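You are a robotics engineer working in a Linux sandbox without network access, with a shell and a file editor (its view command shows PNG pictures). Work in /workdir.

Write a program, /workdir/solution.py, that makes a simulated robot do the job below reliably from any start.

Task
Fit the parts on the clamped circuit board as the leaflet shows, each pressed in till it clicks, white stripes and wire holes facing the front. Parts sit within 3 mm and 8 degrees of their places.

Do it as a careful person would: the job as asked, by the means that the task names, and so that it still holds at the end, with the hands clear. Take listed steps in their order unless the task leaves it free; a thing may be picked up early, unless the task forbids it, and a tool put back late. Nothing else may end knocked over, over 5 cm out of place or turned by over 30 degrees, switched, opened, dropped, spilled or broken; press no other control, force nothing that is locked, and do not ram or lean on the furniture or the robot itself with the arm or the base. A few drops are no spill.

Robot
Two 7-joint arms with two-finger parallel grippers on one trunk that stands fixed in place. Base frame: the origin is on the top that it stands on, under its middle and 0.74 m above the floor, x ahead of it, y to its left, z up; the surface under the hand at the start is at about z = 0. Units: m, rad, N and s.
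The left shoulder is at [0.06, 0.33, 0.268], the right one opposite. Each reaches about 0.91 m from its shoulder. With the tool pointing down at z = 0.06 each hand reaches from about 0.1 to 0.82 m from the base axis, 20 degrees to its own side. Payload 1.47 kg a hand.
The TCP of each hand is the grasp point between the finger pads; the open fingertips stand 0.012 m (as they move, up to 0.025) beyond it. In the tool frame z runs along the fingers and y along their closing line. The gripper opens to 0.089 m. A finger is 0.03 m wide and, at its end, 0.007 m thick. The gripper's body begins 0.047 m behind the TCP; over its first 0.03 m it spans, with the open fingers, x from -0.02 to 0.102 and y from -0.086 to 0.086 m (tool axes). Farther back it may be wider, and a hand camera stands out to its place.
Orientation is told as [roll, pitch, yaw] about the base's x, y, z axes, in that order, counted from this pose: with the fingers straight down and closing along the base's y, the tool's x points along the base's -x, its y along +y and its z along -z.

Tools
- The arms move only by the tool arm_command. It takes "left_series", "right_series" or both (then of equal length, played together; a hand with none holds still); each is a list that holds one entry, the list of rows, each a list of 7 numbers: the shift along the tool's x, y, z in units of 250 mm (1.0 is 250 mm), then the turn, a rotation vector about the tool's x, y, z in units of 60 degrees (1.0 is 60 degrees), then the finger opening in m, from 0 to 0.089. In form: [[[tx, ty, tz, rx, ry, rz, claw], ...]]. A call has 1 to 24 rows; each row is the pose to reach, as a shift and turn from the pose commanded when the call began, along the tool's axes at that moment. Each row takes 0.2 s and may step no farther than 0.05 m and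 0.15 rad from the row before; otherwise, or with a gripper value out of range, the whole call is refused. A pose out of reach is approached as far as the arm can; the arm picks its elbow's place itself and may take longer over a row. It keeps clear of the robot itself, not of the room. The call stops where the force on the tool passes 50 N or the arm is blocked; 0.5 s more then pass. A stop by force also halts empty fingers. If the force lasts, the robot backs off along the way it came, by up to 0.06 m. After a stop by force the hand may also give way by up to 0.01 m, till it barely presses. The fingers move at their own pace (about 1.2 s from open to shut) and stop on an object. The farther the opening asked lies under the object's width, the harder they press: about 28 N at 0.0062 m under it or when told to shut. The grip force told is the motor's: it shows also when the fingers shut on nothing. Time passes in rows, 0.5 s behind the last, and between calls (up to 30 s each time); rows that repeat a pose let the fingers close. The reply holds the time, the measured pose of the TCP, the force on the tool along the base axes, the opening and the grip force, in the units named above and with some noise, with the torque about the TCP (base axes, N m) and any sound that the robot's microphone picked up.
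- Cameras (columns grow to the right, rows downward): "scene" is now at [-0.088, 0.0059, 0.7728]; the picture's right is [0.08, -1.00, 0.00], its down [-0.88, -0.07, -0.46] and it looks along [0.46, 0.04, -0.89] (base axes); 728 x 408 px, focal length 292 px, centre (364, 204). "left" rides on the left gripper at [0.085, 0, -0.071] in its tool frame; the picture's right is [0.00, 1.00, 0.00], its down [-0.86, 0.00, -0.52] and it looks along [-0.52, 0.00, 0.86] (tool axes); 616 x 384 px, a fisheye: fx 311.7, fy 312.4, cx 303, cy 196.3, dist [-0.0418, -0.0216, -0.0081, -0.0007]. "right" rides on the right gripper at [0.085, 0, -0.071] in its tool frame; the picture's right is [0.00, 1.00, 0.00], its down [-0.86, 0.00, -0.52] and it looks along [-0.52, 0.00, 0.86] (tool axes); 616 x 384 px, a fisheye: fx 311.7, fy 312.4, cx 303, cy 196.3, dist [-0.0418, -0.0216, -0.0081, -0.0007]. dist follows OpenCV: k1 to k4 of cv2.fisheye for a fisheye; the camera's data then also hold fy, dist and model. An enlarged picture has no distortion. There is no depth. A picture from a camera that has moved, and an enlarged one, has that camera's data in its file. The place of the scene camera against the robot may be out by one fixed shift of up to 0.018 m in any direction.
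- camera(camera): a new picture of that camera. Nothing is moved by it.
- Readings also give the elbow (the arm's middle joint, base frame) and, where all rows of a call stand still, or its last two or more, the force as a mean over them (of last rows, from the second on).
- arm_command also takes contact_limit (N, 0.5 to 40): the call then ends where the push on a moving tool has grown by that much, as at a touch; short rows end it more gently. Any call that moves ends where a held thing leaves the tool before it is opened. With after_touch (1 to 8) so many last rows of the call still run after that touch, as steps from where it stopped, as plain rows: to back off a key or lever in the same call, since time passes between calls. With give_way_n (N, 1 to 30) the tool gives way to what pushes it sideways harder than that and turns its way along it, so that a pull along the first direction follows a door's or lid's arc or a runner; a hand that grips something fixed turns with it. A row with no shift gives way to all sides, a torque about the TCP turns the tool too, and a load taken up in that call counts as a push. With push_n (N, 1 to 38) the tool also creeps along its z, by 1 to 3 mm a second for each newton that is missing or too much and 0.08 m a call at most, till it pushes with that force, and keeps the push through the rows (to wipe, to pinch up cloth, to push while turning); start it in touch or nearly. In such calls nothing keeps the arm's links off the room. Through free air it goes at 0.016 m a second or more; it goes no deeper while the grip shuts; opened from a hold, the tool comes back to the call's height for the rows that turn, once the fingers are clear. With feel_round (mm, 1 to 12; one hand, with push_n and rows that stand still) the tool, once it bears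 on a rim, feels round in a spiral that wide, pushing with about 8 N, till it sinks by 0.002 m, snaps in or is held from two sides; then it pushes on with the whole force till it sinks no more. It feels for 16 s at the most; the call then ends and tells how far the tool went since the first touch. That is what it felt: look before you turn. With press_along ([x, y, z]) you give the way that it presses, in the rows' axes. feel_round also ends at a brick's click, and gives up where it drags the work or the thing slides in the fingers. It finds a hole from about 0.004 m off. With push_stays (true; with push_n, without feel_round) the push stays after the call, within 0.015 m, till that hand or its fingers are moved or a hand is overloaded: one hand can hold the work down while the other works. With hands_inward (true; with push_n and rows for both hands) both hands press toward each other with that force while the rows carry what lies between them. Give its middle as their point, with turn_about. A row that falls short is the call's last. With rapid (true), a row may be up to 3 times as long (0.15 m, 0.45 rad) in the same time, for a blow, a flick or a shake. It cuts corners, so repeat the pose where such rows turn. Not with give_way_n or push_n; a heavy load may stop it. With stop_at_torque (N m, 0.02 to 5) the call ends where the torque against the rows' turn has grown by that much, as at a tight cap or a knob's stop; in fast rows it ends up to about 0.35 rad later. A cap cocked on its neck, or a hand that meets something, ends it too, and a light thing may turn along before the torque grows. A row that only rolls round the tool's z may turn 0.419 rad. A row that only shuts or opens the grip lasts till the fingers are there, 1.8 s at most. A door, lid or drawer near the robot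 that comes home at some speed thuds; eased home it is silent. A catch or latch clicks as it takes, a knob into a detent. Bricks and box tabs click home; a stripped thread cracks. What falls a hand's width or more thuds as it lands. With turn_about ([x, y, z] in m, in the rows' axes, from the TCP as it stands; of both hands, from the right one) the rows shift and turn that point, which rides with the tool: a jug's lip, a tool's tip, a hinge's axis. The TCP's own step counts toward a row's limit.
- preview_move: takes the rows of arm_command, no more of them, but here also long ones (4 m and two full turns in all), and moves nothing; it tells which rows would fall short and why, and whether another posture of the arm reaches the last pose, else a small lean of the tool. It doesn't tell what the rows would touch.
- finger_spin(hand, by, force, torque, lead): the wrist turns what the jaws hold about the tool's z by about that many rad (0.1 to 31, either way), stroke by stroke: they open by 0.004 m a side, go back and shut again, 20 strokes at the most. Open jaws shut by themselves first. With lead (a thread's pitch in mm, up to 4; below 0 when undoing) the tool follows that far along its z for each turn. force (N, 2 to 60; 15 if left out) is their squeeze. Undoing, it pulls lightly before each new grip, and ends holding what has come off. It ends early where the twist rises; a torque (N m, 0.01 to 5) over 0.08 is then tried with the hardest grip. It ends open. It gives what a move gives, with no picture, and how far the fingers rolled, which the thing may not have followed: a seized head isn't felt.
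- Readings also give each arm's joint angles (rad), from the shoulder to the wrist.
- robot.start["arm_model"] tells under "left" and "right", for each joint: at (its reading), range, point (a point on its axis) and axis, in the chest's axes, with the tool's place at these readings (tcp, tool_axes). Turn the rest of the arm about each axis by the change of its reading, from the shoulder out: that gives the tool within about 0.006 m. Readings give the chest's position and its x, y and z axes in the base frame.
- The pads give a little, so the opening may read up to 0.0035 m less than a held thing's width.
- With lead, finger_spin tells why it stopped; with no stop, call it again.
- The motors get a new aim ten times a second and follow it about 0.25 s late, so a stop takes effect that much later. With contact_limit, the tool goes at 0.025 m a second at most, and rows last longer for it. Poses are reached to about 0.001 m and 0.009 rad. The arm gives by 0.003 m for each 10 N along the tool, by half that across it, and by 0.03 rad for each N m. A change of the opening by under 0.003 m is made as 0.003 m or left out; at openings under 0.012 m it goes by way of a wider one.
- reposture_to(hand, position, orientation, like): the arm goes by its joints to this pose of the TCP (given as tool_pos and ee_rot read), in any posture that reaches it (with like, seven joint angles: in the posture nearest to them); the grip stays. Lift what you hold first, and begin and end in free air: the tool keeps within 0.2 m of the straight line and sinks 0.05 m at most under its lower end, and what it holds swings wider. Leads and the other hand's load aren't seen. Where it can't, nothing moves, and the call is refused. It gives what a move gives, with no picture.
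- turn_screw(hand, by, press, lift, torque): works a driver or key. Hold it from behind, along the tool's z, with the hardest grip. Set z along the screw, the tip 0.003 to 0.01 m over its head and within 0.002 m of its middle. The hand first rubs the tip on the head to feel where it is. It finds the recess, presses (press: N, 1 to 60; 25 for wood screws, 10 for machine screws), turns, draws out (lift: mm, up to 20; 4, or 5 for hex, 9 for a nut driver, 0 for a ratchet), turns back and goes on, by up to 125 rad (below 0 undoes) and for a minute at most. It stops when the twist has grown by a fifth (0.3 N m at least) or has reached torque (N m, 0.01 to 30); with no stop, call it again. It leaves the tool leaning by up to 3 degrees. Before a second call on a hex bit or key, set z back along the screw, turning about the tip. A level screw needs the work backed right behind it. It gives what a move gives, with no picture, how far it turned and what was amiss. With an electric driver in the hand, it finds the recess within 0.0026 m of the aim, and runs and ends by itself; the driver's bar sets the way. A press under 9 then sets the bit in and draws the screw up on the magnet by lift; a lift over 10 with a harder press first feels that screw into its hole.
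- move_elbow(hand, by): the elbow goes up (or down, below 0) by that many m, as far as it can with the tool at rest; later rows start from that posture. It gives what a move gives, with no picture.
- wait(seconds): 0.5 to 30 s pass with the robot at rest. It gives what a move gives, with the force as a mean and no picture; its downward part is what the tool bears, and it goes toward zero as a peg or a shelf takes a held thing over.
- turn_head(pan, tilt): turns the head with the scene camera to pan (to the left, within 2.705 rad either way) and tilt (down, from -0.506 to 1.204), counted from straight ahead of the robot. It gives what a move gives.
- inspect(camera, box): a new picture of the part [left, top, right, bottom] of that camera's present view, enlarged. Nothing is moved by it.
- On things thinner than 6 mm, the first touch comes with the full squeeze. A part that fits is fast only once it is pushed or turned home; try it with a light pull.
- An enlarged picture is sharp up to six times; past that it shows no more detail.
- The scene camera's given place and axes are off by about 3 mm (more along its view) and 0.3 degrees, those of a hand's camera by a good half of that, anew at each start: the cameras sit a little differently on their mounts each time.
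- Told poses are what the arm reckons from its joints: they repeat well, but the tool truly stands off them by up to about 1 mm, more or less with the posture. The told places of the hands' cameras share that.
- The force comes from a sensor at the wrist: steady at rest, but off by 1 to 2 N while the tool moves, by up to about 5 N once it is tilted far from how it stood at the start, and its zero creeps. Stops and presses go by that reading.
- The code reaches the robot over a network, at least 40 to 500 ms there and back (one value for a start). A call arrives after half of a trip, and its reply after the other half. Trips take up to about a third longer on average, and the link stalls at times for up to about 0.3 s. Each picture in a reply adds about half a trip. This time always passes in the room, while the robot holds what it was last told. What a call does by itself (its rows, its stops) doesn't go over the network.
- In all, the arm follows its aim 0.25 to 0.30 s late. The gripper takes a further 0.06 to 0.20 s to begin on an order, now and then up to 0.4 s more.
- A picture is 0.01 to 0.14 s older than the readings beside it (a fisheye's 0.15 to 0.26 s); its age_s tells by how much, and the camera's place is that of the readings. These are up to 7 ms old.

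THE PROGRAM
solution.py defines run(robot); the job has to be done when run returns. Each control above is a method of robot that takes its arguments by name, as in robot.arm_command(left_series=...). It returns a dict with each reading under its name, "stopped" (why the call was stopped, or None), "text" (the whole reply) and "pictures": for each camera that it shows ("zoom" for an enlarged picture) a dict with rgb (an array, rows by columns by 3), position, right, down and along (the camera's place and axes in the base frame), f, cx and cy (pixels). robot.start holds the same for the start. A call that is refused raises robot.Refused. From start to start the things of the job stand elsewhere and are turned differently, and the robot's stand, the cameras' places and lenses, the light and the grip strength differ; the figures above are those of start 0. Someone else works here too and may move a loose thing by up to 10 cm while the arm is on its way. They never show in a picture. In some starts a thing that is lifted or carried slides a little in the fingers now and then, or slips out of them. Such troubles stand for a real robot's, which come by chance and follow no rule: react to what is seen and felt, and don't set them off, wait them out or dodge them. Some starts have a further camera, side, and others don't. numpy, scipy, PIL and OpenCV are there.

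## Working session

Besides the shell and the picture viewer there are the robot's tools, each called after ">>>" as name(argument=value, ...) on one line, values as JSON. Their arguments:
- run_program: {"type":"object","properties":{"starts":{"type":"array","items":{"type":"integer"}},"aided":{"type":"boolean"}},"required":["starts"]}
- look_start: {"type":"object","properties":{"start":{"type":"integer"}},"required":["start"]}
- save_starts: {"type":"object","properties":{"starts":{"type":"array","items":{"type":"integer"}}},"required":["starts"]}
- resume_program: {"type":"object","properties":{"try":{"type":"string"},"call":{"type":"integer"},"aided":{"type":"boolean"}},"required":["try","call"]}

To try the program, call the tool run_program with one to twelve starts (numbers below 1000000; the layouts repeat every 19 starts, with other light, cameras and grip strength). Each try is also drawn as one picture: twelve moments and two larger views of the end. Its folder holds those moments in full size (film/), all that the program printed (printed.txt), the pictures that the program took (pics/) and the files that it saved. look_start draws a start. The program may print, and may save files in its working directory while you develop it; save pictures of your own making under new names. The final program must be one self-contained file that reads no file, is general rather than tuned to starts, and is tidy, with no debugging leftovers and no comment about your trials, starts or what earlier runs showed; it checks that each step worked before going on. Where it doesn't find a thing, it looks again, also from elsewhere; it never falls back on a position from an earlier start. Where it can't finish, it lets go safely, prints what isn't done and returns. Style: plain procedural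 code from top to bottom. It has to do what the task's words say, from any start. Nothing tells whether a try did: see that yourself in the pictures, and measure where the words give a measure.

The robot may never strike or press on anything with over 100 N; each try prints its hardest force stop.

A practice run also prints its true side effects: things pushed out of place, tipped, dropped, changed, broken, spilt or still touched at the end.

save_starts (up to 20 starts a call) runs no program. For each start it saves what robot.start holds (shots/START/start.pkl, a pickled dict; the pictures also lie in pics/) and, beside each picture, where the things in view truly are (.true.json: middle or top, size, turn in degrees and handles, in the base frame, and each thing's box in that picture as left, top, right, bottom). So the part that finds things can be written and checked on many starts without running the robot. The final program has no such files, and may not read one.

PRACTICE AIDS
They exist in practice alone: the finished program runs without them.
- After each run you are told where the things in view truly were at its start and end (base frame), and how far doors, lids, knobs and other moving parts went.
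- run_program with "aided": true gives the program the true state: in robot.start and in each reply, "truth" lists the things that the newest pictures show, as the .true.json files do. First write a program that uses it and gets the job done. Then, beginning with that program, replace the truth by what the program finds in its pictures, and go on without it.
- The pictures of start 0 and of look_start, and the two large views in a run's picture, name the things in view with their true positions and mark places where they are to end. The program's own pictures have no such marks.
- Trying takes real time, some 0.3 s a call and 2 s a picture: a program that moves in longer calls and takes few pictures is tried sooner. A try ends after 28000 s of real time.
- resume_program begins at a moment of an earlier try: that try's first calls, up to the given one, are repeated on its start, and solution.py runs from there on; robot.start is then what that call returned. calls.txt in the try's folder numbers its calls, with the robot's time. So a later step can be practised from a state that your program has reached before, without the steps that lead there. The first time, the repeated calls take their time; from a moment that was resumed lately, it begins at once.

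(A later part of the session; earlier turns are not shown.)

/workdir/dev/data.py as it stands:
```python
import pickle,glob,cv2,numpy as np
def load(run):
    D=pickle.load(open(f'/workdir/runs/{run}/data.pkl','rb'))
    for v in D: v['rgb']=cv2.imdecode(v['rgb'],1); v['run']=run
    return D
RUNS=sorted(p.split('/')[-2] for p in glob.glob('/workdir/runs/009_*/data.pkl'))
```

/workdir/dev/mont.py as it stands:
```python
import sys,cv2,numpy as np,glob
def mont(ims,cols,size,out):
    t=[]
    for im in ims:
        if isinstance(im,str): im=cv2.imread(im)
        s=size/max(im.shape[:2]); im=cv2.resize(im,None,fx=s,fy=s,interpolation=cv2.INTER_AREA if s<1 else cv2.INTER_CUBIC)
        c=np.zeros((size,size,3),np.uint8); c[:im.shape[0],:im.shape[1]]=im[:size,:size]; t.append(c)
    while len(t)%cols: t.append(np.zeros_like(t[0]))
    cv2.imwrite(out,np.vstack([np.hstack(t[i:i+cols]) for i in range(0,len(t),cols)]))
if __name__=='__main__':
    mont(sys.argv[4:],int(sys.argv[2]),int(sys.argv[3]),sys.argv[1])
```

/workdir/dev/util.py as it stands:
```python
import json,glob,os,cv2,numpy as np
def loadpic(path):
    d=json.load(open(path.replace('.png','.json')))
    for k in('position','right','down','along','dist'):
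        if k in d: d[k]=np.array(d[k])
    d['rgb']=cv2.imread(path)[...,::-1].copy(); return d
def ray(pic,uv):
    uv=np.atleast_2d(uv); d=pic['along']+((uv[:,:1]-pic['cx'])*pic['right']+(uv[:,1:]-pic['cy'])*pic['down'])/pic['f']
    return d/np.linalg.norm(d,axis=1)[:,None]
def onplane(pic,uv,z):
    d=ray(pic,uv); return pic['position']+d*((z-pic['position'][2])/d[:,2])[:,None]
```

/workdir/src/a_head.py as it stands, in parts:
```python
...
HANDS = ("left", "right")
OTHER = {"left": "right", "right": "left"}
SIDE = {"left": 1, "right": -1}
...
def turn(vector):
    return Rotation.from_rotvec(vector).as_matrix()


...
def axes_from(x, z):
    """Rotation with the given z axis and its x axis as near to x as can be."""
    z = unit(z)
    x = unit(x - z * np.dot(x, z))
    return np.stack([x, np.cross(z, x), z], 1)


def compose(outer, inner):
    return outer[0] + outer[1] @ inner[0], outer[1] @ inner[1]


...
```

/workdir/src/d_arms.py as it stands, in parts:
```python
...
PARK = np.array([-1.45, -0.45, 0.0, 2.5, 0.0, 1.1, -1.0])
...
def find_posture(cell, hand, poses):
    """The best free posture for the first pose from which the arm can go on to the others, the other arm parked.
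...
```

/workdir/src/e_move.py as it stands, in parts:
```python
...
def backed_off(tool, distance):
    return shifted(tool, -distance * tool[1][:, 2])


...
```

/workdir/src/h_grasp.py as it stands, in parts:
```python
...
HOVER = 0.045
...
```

>>> run_program(starts=[21,22])

```text
start 21: the program ran to its end; ended at 619 s after 376 calls; force stops 0; side effects: none; picture: runs/015_start21/film.png
truly, at the start (base frame, m): mains terminal middle [0.51, -0.059, 0.007], turned -55.0 degrees; film capacitor middle [0.507, -0.334, 0.006], turned -115.0 degrees; ring choke middle [0.13, 0.078, 0.009], turned -132.0 degrees; dimming module middle [0.137, -0.467, 0.008], turned -36.0 degrees; bulk capacitor middle [0.512, -0.13, 0.011], turned 99.0 degrees; bulk capacitor middle [0.379, 0.259, 0.011], turned -88.0 degrees; power transformer middle [0.628, -0.439, 0.017], turned -133.0 degrees; transistor cooler middle [0.489, 0.001, 0.008], turned 108.0 degrees; output capacitor middle [0.336, -0.523, 0.008], turned 145.0 degrees; output capacitor middle [0.212, -0.223, 0.008], turned 46.0 degrees; output terminal middle [0.267, -0.162, 0.007], turned 49.0 degrees; right kitting block middle [0.37, -0.43, 0.006], turned -90.0 degrees; leaflet middle [0.674, -0.112, 0.133], turned -100.0 degrees; left kitting block middle [0.37, 0.13, 0.006], turned -90.0 degrees; board carton middle [0.71, -0.65, 0.06], turned -86.0 degrees
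truly, at the end (base frame, m): mains terminal middle [0.346, -0.058, 0.03], turned -90.0 degrees; film capacitor middle [0.507, -0.334, 0.006], turned -115.0 degrees; ring choke middle [0.13, 0.078, 0.009], turned -132.0 degrees; dimming module middle [0.35, -0.104, 0.03], turned -90.0 degrees; bulk capacitor middle [0.512, -0.13, 0.011], turned 99.0 degrees; bulk capacitor middle [0.379, 0.259, 0.011], turned -88.0 degrees; power transformer middle [0.628, -0.439, 0.017], turned -133.0 degrees; transistor cooler middle [0.489, 0.001, 0.008], turned 108.0 degrees; output capacitor middle [0.336, -0.523, 0.008], turned 145.0 degrees; output capacitor middle [0.212, -0.223, 0.008], turned 46.0 degrees; output terminal middle [0.346, -0.246, 0.03], turned -90.0 degrees; left kitting block middle [0.37, 0.13, 0.006], turned -90.0 degrees; leaflet middle [0.674, -0.112, 0.133], turned -100.0 degrees; right kitting block middle [0.37, -0.43, 0.006], turned -90.0 degrees
ABORTED stop at part

start 22: the program ran to its end; ended at 388 s after 290 calls; force stops 0; side effects: none; picture: runs/015_start22/film.png
truly, at the start (base frame, m): mains terminal middle [0.162, 0.021, 0.007], turned 16.0 degrees; film capacitor middle [0.258, -0.473, 0.006], turned -115.0 degrees; ring choke middle [0.416, 0.283, 0.009], turned -41.0 degrees; dimming module middle [0.496, -0.363, 0.008], turned 7.0 degrees; bulk capacitor middle [0.119, -0.07, 0.011], turned 144.0 degrees; bulk capacitor middle [0.391, 0.084, 0.011], turned 2.0 degrees; power transformer middle [0.394, -0.204, 0.017], turned 34.0 degrees; transistor cooler middle [0.397, -0.072, 0.008], turned -86.0 degrees; output capacitor middle [0.156, -0.054, 0.008], turned -177.0 degrees; output capacitor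 middle [0.364, -0.153, 0.008], turned 130.0 degrees; output terminal middle [0.319, -0.46, 0.007], turned 47.0 degrees; leaflet middle [0.548, 0.0, 0.133], turned -86.0 degrees; left kitting block middle [0.27, 0.23, 0.006], turned -90.0 degrees; board carton middle [0.61, -0.55, 0.06], turned -86.0 degrees; right kitting block middle [0.27, -0.33, 0.006], turned -90.0 degrees
truly, at the end (base frame, m): mains terminal middle [0.246, 0.042, 0.03], turned -90.0 degrees; film capacitor middle [0.258, -0.473, 0.006], turned -115.0 degrees; ring choke middle [0.416, 0.283, 0.009], turned -41.0 degrees; dimming module middle [0.496, -0.363, 0.008], turned 7.0 degrees; bulk capacitor middle [0.119, -0.07, 0.011], turned 144.0 degrees; bulk capacitor middle [0.391, 0.084, 0.011], turned 2.0 degrees; power transformer middle [0.394, -0.204, 0.017], turned 34.0 degrees; transistor cooler middle [0.397, -0.072, 0.008], turned -86.0 degrees; output capacitor middle [0.156, -0.054, 0.008], turned -177.0 degrees; output capacitor middle [0.364, -0.153, 0.008], turned 130.0 degrees; output terminal middle [0.36, -0.48, 0.007], turned 0.0 degrees; right kitting block middle [0.27, -0.33, 0.006], turned -90.0 degrees
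Not done: output terminal, dimming module, film capacitor, output capacitor, output capacitor, ring choke, transistor cooler, transformer, bulk capacitor, bulk capacitor not fitted.
```

```bash
cd /workdir; ls runs | tail -3; for r in $(ls runs | tail -2); do echo "## $r"; ./lg $r | cut -c1-190; done
```

```text
014_start0
015_start21
015_start22
## 015_start21
31 board [ 0.38 -0.15 0.023] 25
31 map d001 
31 cell {'left': ([ 1.1, -2.2, 2.8]), 'right': ([ 3.1, -1.1, 0.2])} [ 2.359 -0.756 -0. ] [([ 0.648, -0.107, 0.128])]
31 ===== 0 mains terminal t 46.4 wall 36
37 examine d002 mains terminal [ 0.506 -0.061 0.012] -> mains terminal 85 [ 0.51 -0.059 0.007] tilt 90
37 plan mains terminal {'merit': (2.171), 'tips': ([ 0.522, -0.05 , 0.002]), 'width': (0.026), 'opening': (0.033), 'role': 'foot', 'hand': 'right'}
41 last look d003 right 99.0 [-0.2 0.1 0. ] [0. 0. 0.1]
43 close in None [-0.6 -0.6 0.4]
44 grip right mains terminal 0.026 0.026 27.9
52 slipped 70 71
52 in hand d004 right 70.0 [-0.3 0.1 0.1] [ 0. 0.1 -0. ]
52 taking [-42.854 0. 19.561] 0.026 60.0
54 close in None [ 0.4 -0.1 -0.3]
55 grip left mains terminal 0.026 0.026 27.6
63 slipped 120 123
63 rolled 120 72
63 in hand d005 left 120.0 [0.9 0.1 1.2] [-0. 0.2 0. ]
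63 aim 9 [-0.527 0.207 -0. ]
65 press stopped in row 3 (left hand): it sank and bears again, or is held from two sides; the commanded pose is now the measured one snap [-0.001, 0.000, -0.001] [0.7, 0.4, 0.4]
65 height 0.014 [-1.58 -0.157 -0.003]
67 ===== 1 output terminal t 114.8 wall 96
74 examine d006 output terminal [ 0.268 -0.162 0.012] -> output terminal 71 [ 0.267 -0.161 0.006] tilt 92
74 plan output terminal {'merit': (2.304), 'tips': ([ 0.256, -0.151, 0.003]), 'width': (0.018), 'opening': (0.032), 'role': 'foot', 'hand': 'left'}
78 last look d007 left 78.0 [-0.1 -0.3 0. ] [-0. -0. 0.]
80 close in None [ 0. -0. 0.5]
81 grip left output terminal 0.018 0.018 28.1
88 slipped 40 40
88 in hand d008 left 40.0 [-0.2 0.1 0. ] [ 0. -0.9 0. ]
88 taking [-43. 0. 19.996] 0.018 84.0
90 close in None [-0.4 -0. 0.3]
91 grip right output terminal 0.018 0.018 27.8
99 slipped 74 77
99 rolled 74 46
99 in hand d009 right 74.0 [-0.7 0. -0.5] [-0. 1.1 0. ]
99 aim 5 [ 0.649 -0.092 0.001]
101 press stopped in row 3 (right hand): it sank and bears again, or is held from two sides; the commanded pose is now the measured one snap [-0.000, -0.000, -0.005] [0.4, -0.1, 0.9]
101 height 0.646 [-0.629 -0.116 0.648]
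103 ===== 2 dimming module t 176.2 wall 154
110 examine d010 dimming module [ 0.137 -0.468 0.012] -> dimming module 76 [ 0.137 -0.467 0.007] tilt 91
110 plan dimming module {'merit': (1.740), 'tips': ([ 0.142, -0.46 , 0.013]), 'width': (0.022), 'opening': (0.036), 'role': 'anyhow', 'hand': 'right'}
114 last look d011 right 54.0 [ 0.6 -0.3 -0. ] [-0. 0. 0.1]
116 close in None [0.2 0.2 0.3]
117 grip right dimming module 0.022 0.022 28.0
121 put down right [ 0.16 -0.509 0.03 ]
132 examine d012 dimming module [0.718 0.142 0.012] -> None -99
158 map d013 
158 examine NOVIEW dimming module [0.001 0.416 0.012] -> None -99
167 examine d014 dimming module [0.699 0.127 0.012] -> None -99
175 examine d015 dimming module [0.678 0.146 0.012] -> None -99
183 examine d016 dimming module [ 0.16 -0.5 0.012] -> dimming module 90 [ 0.16 -0.5 0.007] tilt 90
183 plan dimming module {'merit': (2.143), 'tips': ([ 0.16 , -0.491, 0.008]), 'width': (0.022), 'opening': (0.036), 'role': 'anyhow', 'hand': 'right'}
187 last look d017 right 96.0 [-0.3 -0.1 -0. ] [-0. 0. 0.1]
189 close in None [-0.3 0.3 0.3]
190 grip right dimming module 0.022 0.022 28.5
194 put down right [ 0.16 -0.5 0.031]
203 examine d018 dimming module [ 0.16 -0.5 0.012] -> dimming module 77 [ 0.16 -0.501 0.008] tilt 90
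203 plan dimming module {'merit': (2.122), 'tips': ([ 0.16 , -0.49 , 0.008]), 'width': (0.022), 'opening': (0.036), 'role': 'anyhow', 'hand': 'right'}
207 last look d019 right 66.0 [ 0.5 -0.2 -0. ] [-0. 0. 0.]
209 close in None [0.4 0. 0.2]
210 grip right dimming module 0.022 0.022 27.5
214 put down right [ 0.16 -0.5 0.03]
223 examine d020 dimming module [ 0.16 -0.5 0.012] -> dimming module 96 [ 0.16 -0.5 0.007] tilt 90
223 plan dimming module {'merit': (2.301), 'tips': ([ 0.153, -0.493, 0.008]), 'width': (0.022), 'opening': (0.036), 'role': 'anyhow', 'hand': 'right'}
227 last look d021 right 67.0 [-0.7 0.9 0. ] [0. 0. 0.1]
229 close in None [ 0.6 0.2 -0.1]
230 grip right dimming module 0.022 0.022 27.6
234 put down right [ 0.16 -0.5 0.031]
243 examine d022 dimming module [ 0.16 -0.5 0.012] -> dimming module 80 [ 0.161 -0.501 0.007] tilt 90
243 plan dimming module {'merit': (2.164), 'tips': ([ 0.163, -0.504, 0.008]), 'width': (0.022), 'opening': (0.036), 'role': 'anyhow', 'hand': 'right'}
247 last look d023 right 63.0 [-0.4 1.4 0. ] [0. 0. 0.1]
249 close in None [0. 0.1 0. ]
250 grip right dimming module 0.022 0.022 27.4
254 put down right [ 0.169 -0.509 0.031]
263 examine d024 dimming module [ 0.16 -0.5 0.012] -> dimming module 95 [ 0.16 -0.501 0.007] tilt 90
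263 plan dimming module {'merit': (1.926), 'tips': ([ 0.16 , -0.501, 0.009]), 'width': (0.022), 'opening': (0.036), 'role': 'anyhow', 'hand': 'right'}
267 last look d025 right 100.0 [0.3 0.5 0. ] [-0. -0. -0.1]
269 close in None [-0.1 -0.6 -0.2]
270 grip right dimming module 0.022 0.022 27.9
274 put down right [ 0.167 -0.507 0.033]
283 examine d026 dimming module [ 0.16 -0.5 0.012] -> dimming module 96 [ 0.16 -0.5 0.007] tilt 90
283 plan dimming module {'merit': (1.705), 'tips': ([ 0.15 , -0.49 , 0.008]), 'width': (0.022), 'opening': (0.036), 'role': 'anyhow', 'hand': 'right'}
287 last look d027 right 95.0 [0.3 0.2 0. ] [-0. -0. -0.1]
289 close in None [-0.2 0.4 0.3]
290 grip right dimming module 0.022 0.022 28.2
294 put down right [ 0.157 -0.497 0.031]
303 examine d028 dimming module [ 0.16 -0.5 0.012] -> dimming module 97 [ 0.16 -0.5 0.006] tilt 90
303 plan dimming module {'merit': (1.407), 'tips': ([ 0.155, -0.495, 0.013]), 'width': (0.022), 'opening': (0.036), 'role': 'anyhow', 'hand': 'right'}
307 last look d029 right -54.0 [-0. 0. 0.] [-0. -0. -0.]
314 examine d030 dimming module [ 0.16 -0.5 0.006] -> None -99
337 map d031 
343 examine d032 dimming module [ 0.13 -0.555 0.012] -> dimming module 90 [ 0.128 -0.554 0.007] tilt 90
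343 plan dimming module {'merit': (1.692), 'tips': ([ 0.118, -0.542, 0.005]), 'width': (0.022), 'opening': (0.036), 'role': 'foot', 'hand': 'right'}
347 last look d033 right 90.0 [ 0.9 -0.1 0. ] [-0. -0. -0.2]
349 close in None [-0.6 0.2 0.3]
350 grip right dimming module 0.022 0.022 28.2
353 refused right [-0.141 -1.011 -1.154 2.817 -0.913 1.349 -2.702] [ 0.513 0.09 -0.012 2.587 1.219 1.203 1.51 ] it found no way there; nothing moved
359 slipped 55 55
359 in hand d034 right 55.0 [-0.2 0. 0.1] [-0. -0.5 0. ]
359 taking [-42.964 0. 18.083] 0.022 92.0
361 close in None [-1.2 -0.7 0.8]
363 grip left dimming module 0.022 0.022 27.4
372 slipped 47 50
372 rolled 47 41
372 in hand d035 left 47.0 [ 0.6 -0.1 0.5] [-0. -0.3 -0. ]
372 aim 7 [-0.354 0.045 0.002]
374 press stopped in row 3 (left hand): it sank and bears again, or is held from two sides; the commanded pose is now the measured one snap [-0.000, -0.000, -0.006] [-0.3, 0.3, -0.2]
374 height 0.443 [-0.489 -0.391 0.415]
## 015_start22
31 board [ 0.28 -0.05 0.024] 28
31 map d001 
31 cell {'left': ([-2.1, 1.2, 2.4]), 'right': ([-2.1, -0. , 2.6])} [ 5.938 4.639 -0. ] [([ 0.522, -0.001, 0.128])]
31 ===== 0 mains terminal t 40.8 wall 33
37 examine d002 mains terminal [0.164 0.019 0.012] -> mains terminal 81 [0.162 0.021 0.007] tilt 90
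37 plan mains terminal {'merit': (2.359), 'tips': ([0.158, 0.035, 0.002]), 'width': (0.026), 'opening': (0.040), 'role': 'foot', 'hand': 'right'}
41 last look d003 right 91.0 [-0.2 -0.1 0. ] [ 0. -0. -0.2]
43 close in None [ 0.2 -0.2 0. ]
44 grip right mains terminal 0.026 0.026 28.2
48 refused right [ 0.873 -0.112 0.267 2.545 -0.126 0.4 -1.204] [ 0.667 0.131 -0.019 2.467 -1.779 -0.69 -1.151] it found no way there; nothing moved
49 refused right [ 0.873 -0.112 0.267 2.545 -0.126 0.4 -1.204] [ 0.77 0.01 0.124 2.506 -0.953 -0.145 -1.177] it found no way there; nothing moved
52 refused right [ 0.677 0.009 0.216 2.51 -0.935 -0.148 -1.194] [ 0.667 0.131 -0.019 2.467 -1.779 -0.69 -1.151] it found no way there; nothing moved
59 slipped 72 72
59 in hand d004 right 72.0 [-0.2 0. 0.2] [-0. 0.2 0. ]
59 taking [-42.854 0. 19.982] 0.026 72.0
61 close in None [-0.6 0.7 0.1]
62 grip left mains terminal 0.026 0.026 27.9
64 no path right [ 0.447 0.463 -0.15 2.562 -1.937 -1.196 -2.026] [-1.45 -0.45 0. 2.5 0. 1.1 -1. ]
64 no path right [ 0.447 0.463 -0.15 2.562 -1.937 -1.196 -2.026] [-1.45 -0.45 0. 2.5 0. 1.1 -1. ]
65 refused left [ 0.459 -0.138 0.117 2.815 1.295 1.183 1.513] [ 0.997 -0.258 0.001 2.646 -0.003 0.753 -2.141] it found no way there; nothing moved
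67 refused left [ 0.742 -0.194 0.042 2.726 0.641 0.97 -0.312] [ 0.997 -0.258 0.001 2.646 -0.003 0.753 -2.141] it found no way there; nothing moved
72 slipped 105 113
72 rolled 105 64
72 in hand d005 left 105.0 [-0.6 -0.1 0.2] [ 0. 0.2 -0. ]
72 aim 7 [0.734 0.414 0.001]
74 press stopped in row 3 (left hand): it sank and bears again, or is held from two sides; the commanded pose is now the measured one snap [-0.001, -0.000, -0.005] [0.6, 0.5, 0.3]
74 height 0.927 [-1.554 -0.602 0.908]
76 ===== 1 output terminal t 107.6 wall 95
86 examine d006 output terminal [ 0.321 -0.46 0.012] -> output terminal 61 [ 0.319 -0.459 0.007] tilt 88
86 plan output terminal {'merit': (1.450), 'tips': ([ 0.307, -0.449, 0.004]), 'width': (0.018), 'opening': (0.025), 'role': 'foot', 'hand': 'right'}
90 last look d007 right 62.0 [0.3 0.3 0. ] [ 0. 0. -0.2]
92 close in None [ 0.2 0.7 -0.2]
93 grip right output terminal 0.018 0.017 27.7
98 put down right [ 0.36 -0.469 0.03 ]
107 examine d008 output terminal [ 0.36 -0.48 0.012] -> output terminal 65 [ 0.361 -0.479 0.006] tilt 90
107 plan output terminal {'merit': (2.507), 'tips': ([ 0.36 , -0.463, 0.002]), 'width': (0.018), 'opening': (0.032), 'role': 'foot', 'hand': 'right'}
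111 last look d009 right 67.0 [-0. -0.6 0. ] [-0. -0. -0.1]
113 close in None [-0.2 -0.5 -0.3]
114 grip right output terminal 0.018 0.017 28.2
119 put down right [ 0.36 -0.465 0.028]
128 examine d010 output terminal [ 0.36 -0.48 0.012] -> output terminal 65 [ 0.36 -0.479 0.007] tilt 90
128 plan output terminal {'merit': (1.925), 'tips': ([ 0.36 , -0.463, 0.005]), 'width': (0.018), 'opening': (0.032), 'role': 'foot', 'hand': 'right'}
132 last look d011 right 70.0 [-0.2 -0. 0. ] [-0. -0. -0.1]
134 close in None [0.1 0.6 0. ]
135 grip right output terminal 0.018 0.017 27.9
140 put down right [ 0.36 -0.469 0.03 ]
149 examine d012 output terminal [ 0.36 -0.48 0.012] -> output terminal 66 [ 0.361 -0.481 0.006] tilt 90
149 plan output terminal {'merit': (1.507), 'tips': ([ 0.361, -0.466, 0.002]), 'width': (0.018), 'opening': (0.032), 'role': 'foot', 'hand': 'right'}
153 last look d013 right 68.0 [-0. -0.4 0. ] [-0. -0. -0.1]
155 close in None [-0.1 -0.9 0.1]
156 grip right output terminal 0.018 0.017 28.3
161 put down right [ 0.36 -0.465 0.027]
170 examine d014 output terminal [ 0.36 -0.48 0.012] -> output terminal 68 [ 0.36 -0.479 0.007] tilt 91
170 plan output terminal {'merit': (0.909), 'tips': ([ 0.359, -0.463, 0.005]), 'width': (0.018), 'opening': (0.032), 'role': 'foot', 'hand': 'right'}
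174 last look d015 right 69.0 [ 0. -0.6 0. ] [-0. -0. -0.2]
176 close in None [-0.1 0.1 -0.1]
177 grip right output terminal 0.018 0.017 27.7
182 put down right [ 0.36 -0.469 0.03 ]
191 examine d016 output terminal [ 0.36 -0.48 0.012] -> output terminal 67 [ 0.361 -0.48 0.006] tilt 91
191 plan output terminal {'merit': (0.413), 'tips': ([ 0.361, -0.465, 0.002]), 'width': (0.018), 'opening': (0.032), 'role': 'foot', 'hand': 'right'}
195 last look d017 right 66.0 [-0.1 -0.5 0. ] [-0. -0. -0.2]
197 close in None [ 0.3 -0.1 0.1]
198 grip right output terminal 0.018 0.017 27.9
203 put down right [ 0.36 -0.465 0.028]
212 examine d018 output terminal [ 0.36 -0.48 0.012] -> output terminal 60 [ 0.361 -0.479 0.006] tilt 91
212 plan output terminal {'merit': (-0.089), 'tips': ([ 0.361, -0.463, 0.005]), 'width': (0.018), 'opening': (0.032), 'role': 'foot', 'hand': 'right'}
216 last look d019 right 70.0 [ 0.2 -0.1 0. ] [-0. -0. -0.1]
218 close in None [-0.6 0.2 -0.3]
219 grip right output terminal 0.018 0.017 27.9
224 put down right [ 0.36 -0.47 0.03]
233 examine d020 output terminal [ 0.36 -0.48 0.012] -> output terminal 68 [ 0.361 -0.481 0.007] tilt 90
233 plan output terminal {'merit': (-0.476), 'tips': ([ 0.36 , -0.465, 0.002]), 'width': (0.018), 'opening': (0.032), 'role': 'foot', 'hand': 'right'}
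237 last look d021 right 67.0 [-0.2 -0.1 0. ] [-0. -0. -0.2]
239 close in None [ 0.2 -0.4 -0.4]
240 grip right output terminal 0.018 0.017 28.1
245 put down right [ 0.36 -0.465 0.027]
254 examine d022 output terminal [ 0.36 -0.48 0.012] -> output terminal 65 [ 0.361 -0.481 0.007] tilt 90
254 plan output terminal {'merit': (-1.072), 'tips': ([ 0.361, -0.465, 0.005]), 'width': (0.018), 'opening': (0.032), 'role': 'foot', 'hand': 'right'}
258 last look d023 right 69.0 [-0.2 -0.3 0. ] [-0. -0. -0.1]
260 close in None [ 0.5 -0.4 0.4]
261 grip right output terminal 0.018 0.017 27.9
266 put down right [ 0.36 -0.469 0.029]
275 examine d024 output terminal [ 0.36 -0.48 0.012] -> output terminal 63 [ 0.361 -0.48 0.006] tilt 90
275 plan output terminal {'merit': (-1.587), 'tips': ([ 0.361, -0.465, 0.002]), 'width': (0.018), 'opening': (0.032), 'role': 'foot', 'hand': 'right'}
279 last look d025 right 67.0 [-0.2 -0.6 0. ] [-0. -0. -0.2]
281 close in None [-0.2 0.1 -0. ]
282 grip right output terminal 0.018 0.017 27.9
287 put down right [ 0.36 -0.465 0.028]
```

```bash
cd /workdir; python dev/mont.py pics/m.png 2 760 runs/015_start21/d012_examine.jpg runs/015_start21/d001_map.jpg runs/015_start21/d013_map.jpg runs/015_start22/d001_map.jpg; grep -A16 "map d001" runs/015_start21/log.txt | cut -c1-100; sed -n 94,99p runs/015_start22/trace.txt | cut -c1-150
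```

```text
31 map d001 
    [ 0.63  -0.439] 0.99 [37.68  0.    0.48  0.    0.  ] 
    [0.49  0.001] 0.97 [36.    0.    0.    0.    0.09] 
    [ 0.505 -0.333] 0.91 [28.35  0.    0.76  0.    0.13] 
    [ 0.513 -0.132] 0.88 [28.84  0.    0.    0.   -0.5 ] 
    [ 0.137 -0.468] 0.87 [25.77  0.    0.    0.    0.42] 
    [0.378 0.261] 0.83 [28.21  0.    0.    0.   -0.44] 
    [0.129 0.079] 0.74 [26.    0.43  0.04  0.   -0.36] 
    [ 0.209 -0.224] 0.74 [21.73  0.    0.    0.57 -0.05] 
    [ 0.506 -0.061] 0.74 [21.91  0.99  0.    0.   -0.05] 
    [ 0.268 -0.162] 0.73 [20.78  0.    0.    0.    0.19] 
    [ 0.335 -0.525] 0.72 [22.09  0.    0.    0.71 -0.12] 
    [0.718 0.142] 0.69 [26.08  0.    0.    0.    0.38]
31 cell {'left': array([ 1.1, -2.2,  2.8]), 'right': array([ 3.1, -1.1,  0.2])} [ 2.359 -0.756 -0.  
31 ===== 0 mains terminal t 46.4 wall 36
37 fits {'mains terminal': 85, 'ring choke': 10}
37 examine d002 mains terminal [ 0.506 -0.061  0.012] -> mains terminal 85 [ 0.51  -0.059  0.007] ti
94 w118 t134.8 arm_command r5x[9.5, 0.2, -59.2, 0.0, 0.0, 0.0, 0.0] | r p[311.7, -450.9, 89.4] F[-0.1, 0.1, -0.3] w17.9 g27.9 
95 w119 t136.2 arm_command l1x[0.0, 0.0, 0.0, 0.0, 0.0, 0.0, 32.0] | l p[99.9, 660.8, 217.7] F[0.0, -0.1, 0.1] w30.8 g0.0 
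96 w121 t137.9 reposture_to | r p[360.2, -468.6, 79.8] F[0.1, 0.1, -0.1] w17.9 g27.9 
97 w122 t138.7 arm_command r1x[-7.9, -0.1, 37.1, -0.1, -0.1, 0.1, 0.0] | r p[359.4, -469.4, 41.7] F[0.1, 0.0, -0.1] w17.9 g28.3 
98 w123 t140.5 arm_command r5x[-2.5, 0.6, 14.6, -0.1, -0.1, -0.0, 0.0] contact_limit=4 | r p[360.3, -468.7, 29.8] F[0.4, 0.4, 0.5] w17.9 g28.0 STOP st
99 w124 t141.7 arm_command r1x[0.0, 0.0, 0.0, 0.0, 0.0, 0.0, 31.9] | r p[360.3, -468.7, 29.8] F[0.1, 0.1, -0.2] w31.9 g0.1 
```

View /workdir/pics/m.png

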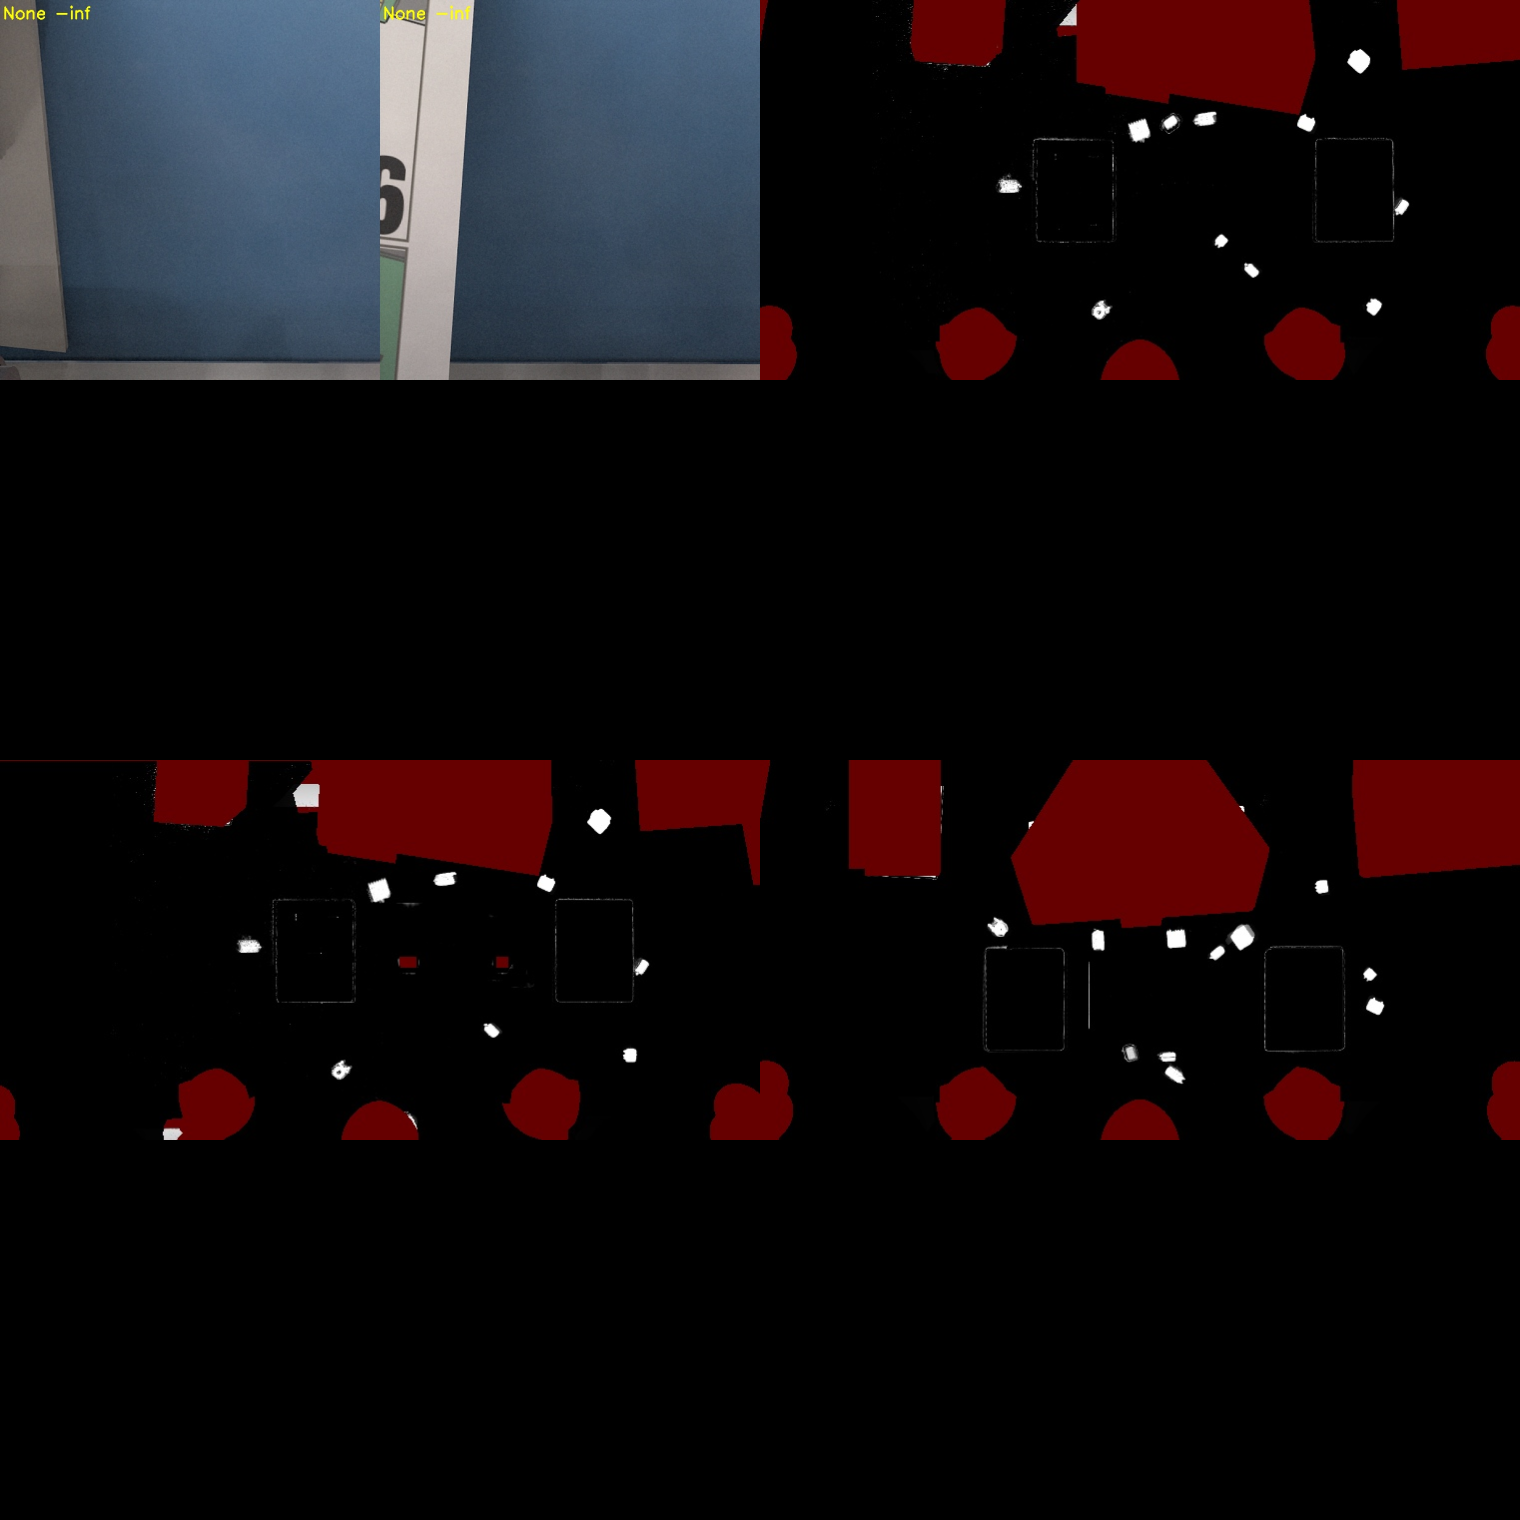

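```bash
cd /workdir/dev; export OMP_NUM_THREADS=1 OPENBLAS_NUM_THREADS=1; cat > t1.py <<'EOF'
from lib import *
cell=pickle.load(open('/workdir/runs/015_start22/cell1.pkl','rb'))
cell['loose']=[]; cell['tall']=[]
for h in HANDS: cell['reading'][h+'_joint angles']=PARK*1
cell['width']={'left':.03,'right':.02}
crossed = np.array([[0, 0, 1], [0, -1, 0], [1, 0, 0]])
rel=(np.array([-.043,0,.02]),crossed)
giver='right'; side=SIDE[giver]
for x in (0.15,0.18,0.21,0.24,0.28,0.33):
  for z in (0.1,0.15):
    out=[]
    for pitch in (0,0.3,0.6,0.85,1.1,-0.4):
        rotation = turn([0, pitch, 0]) @ axes_from(np.array([0, side, -1.0]), [0, -side, -1])
        station = backed_off((np.array([x, 0, z]), rotation), 0.02); meeting=compose(station,rel)
        a=find_posture(cell,giver,[station,backed_off(station,HOVER)]); b=find_posture(cell,OTHER[giver],[backed_off(meeting,HOVER),meeting])
        out.append(f"{pitch}: "+' '.join('  --  ' if f is None else f"{f[0]:.1f}/{f[1][3]:.1f}/{f[1][5]:.1f}" for f in (a,b)))
    print(x,z,' | '.join(out))
EOF
python t1.py
```

```text
0.15 0.1 0:   --     --   | 0.3:   --     --   | 0.6:   --     --   | 0.85:   --   0.4/2.8/1.3 | 1.1: 0.4/2.7/1.3 0.4/2.7/1.4 | -0.4:   --     --  
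0.15 0.15 0:   --     --   | 0.3:   --     --   | 0.6:   --     --   | 0.85:   --   0.4/2.8/1.4 | 1.1: 0.4/2.7/1.4 0.4/2.7/1.5 | -0.4:   --     --  
0.18 0.1 0:   --     --   | 0.3:   --     --   | 0.6:   --     --   | 0.85: 0.4/2.7/1.2 0.4/2.7/1.3 | 1.1: 0.4/2.6/1.3 0.4/2.6/1.4 | -0.4:   --     --  
0.18 0.15 0:   --     --   | 0.3:   --     --   | 0.6:   --   0.9/2.7/2.3 | 0.85: 0.4/2.7/1.2 0.4/2.7/1.4 | 1.1: 0.4/2.7/1.4 0.4/2.6/1.5 | -0.4:   --     --  
0.21 0.1 0:   --     --   | 0.3:   --     --   | 0.6: 0.4/2.8/1.0 0.4/2.8/1.2 | 0.85: 0.4/2.6/1.2 0.4/2.6/1.3 | 1.1: 0.4/2.5/1.4 0.4/2.5/1.5 | -0.4:   --     --  
0.21 0.15 0:   --     --   | 0.3:   --     --   | 0.6: 0.4/2.8/1.0 0.4/2.7/1.3 | 0.85: 0.4/2.7/1.2 0.4/2.6/1.4 | 1.1: 0.4/2.6/1.4 0.4/2.5/1.6 | -0.4:   --     --  
0.24 0.1 0:   --     --   | 0.3: 0.4/2.8/0.7   --   | 0.6: 0.4/2.7/1.0 0.4/2.7/1.2 | 0.85: 0.4/2.6/1.2 0.4/2.5/1.3 | 1.1: 0.4/2.4/1.4 0.4/2.4/1.5 | -0.4:   --     --  
0.24 0.15 0:   --     --   | 0.3: 0.9/2.8/1.6 0.8/2.7/2.1 | 0.6: 0.4/2.7/1.1 0.4/2.6/1.3 | 0.85: 0.4/2.6/1.3 0.4/2.5/1.4 | 1.1: 0.4/2.5/1.5 0.4/2.4/1.6 | -0.4:   --     --  
0.28 0.1 0: 0.6/2.8/0.5   --   | 0.3: 0.4/2.7/0.8 0.4/2.7/1.0 | 0.6: 0.4/2.6/1.1 0.4/2.5/1.2 | 0.85: 0.4/2.4/1.2 0.4/2.4/1.4 | 1.1: 0.4/2.3/1.4 0.4/2.2/1.5 | -0.4: 1.0/2.8/0.3   --  
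0.28 0.15 0:   --     --   | 0.3: 0.4/2.7/0.8 0.4/2.7/1.1 | 0.6: 0.4/2.6/1.1 0.4/2.5/1.3 | 0.85: 0.4/2.4/1.3 0.4/2.4/1.5 | 1.1: 0.4/2.3/1.5 0.4/2.2/1.6 | -0.4: 1.2/2.7/0.1   --  
0.33 0.1 0: 0.4/2.7/0.6 0.4/2.8/0.7 | 0.3: 0.4/2.6/0.8 0.4/2.6/1.0 | 0.6: 0.4/2.4/1.1 0.4/2.4/1.2 | 0.85: 0.4/2.3/1.3 0.3/2.2/1.4 | 1.1: 0.4/2.1/1.5 0.4/2.0/1.6 | -0.4: 0.6/2.7/0.4 1.2/2.8/-0.0
0.33 0.15 0: 0.4/2.7/0.6 0.4/2.7/0.8 | 0.3: 0.4/2.5/0.9 0.3/2.5/1.1 | 0.6: 0.4/2.4/1.2 0.4/2.3/1.3 | 0.85: 0.4/2.3/1.4 0.4/2.2/1.5 | 1.1: 0.4/2.2/1.5 0.4/2.0/1.7 | -0.4: 0.7/2.7/0.3   --  
```

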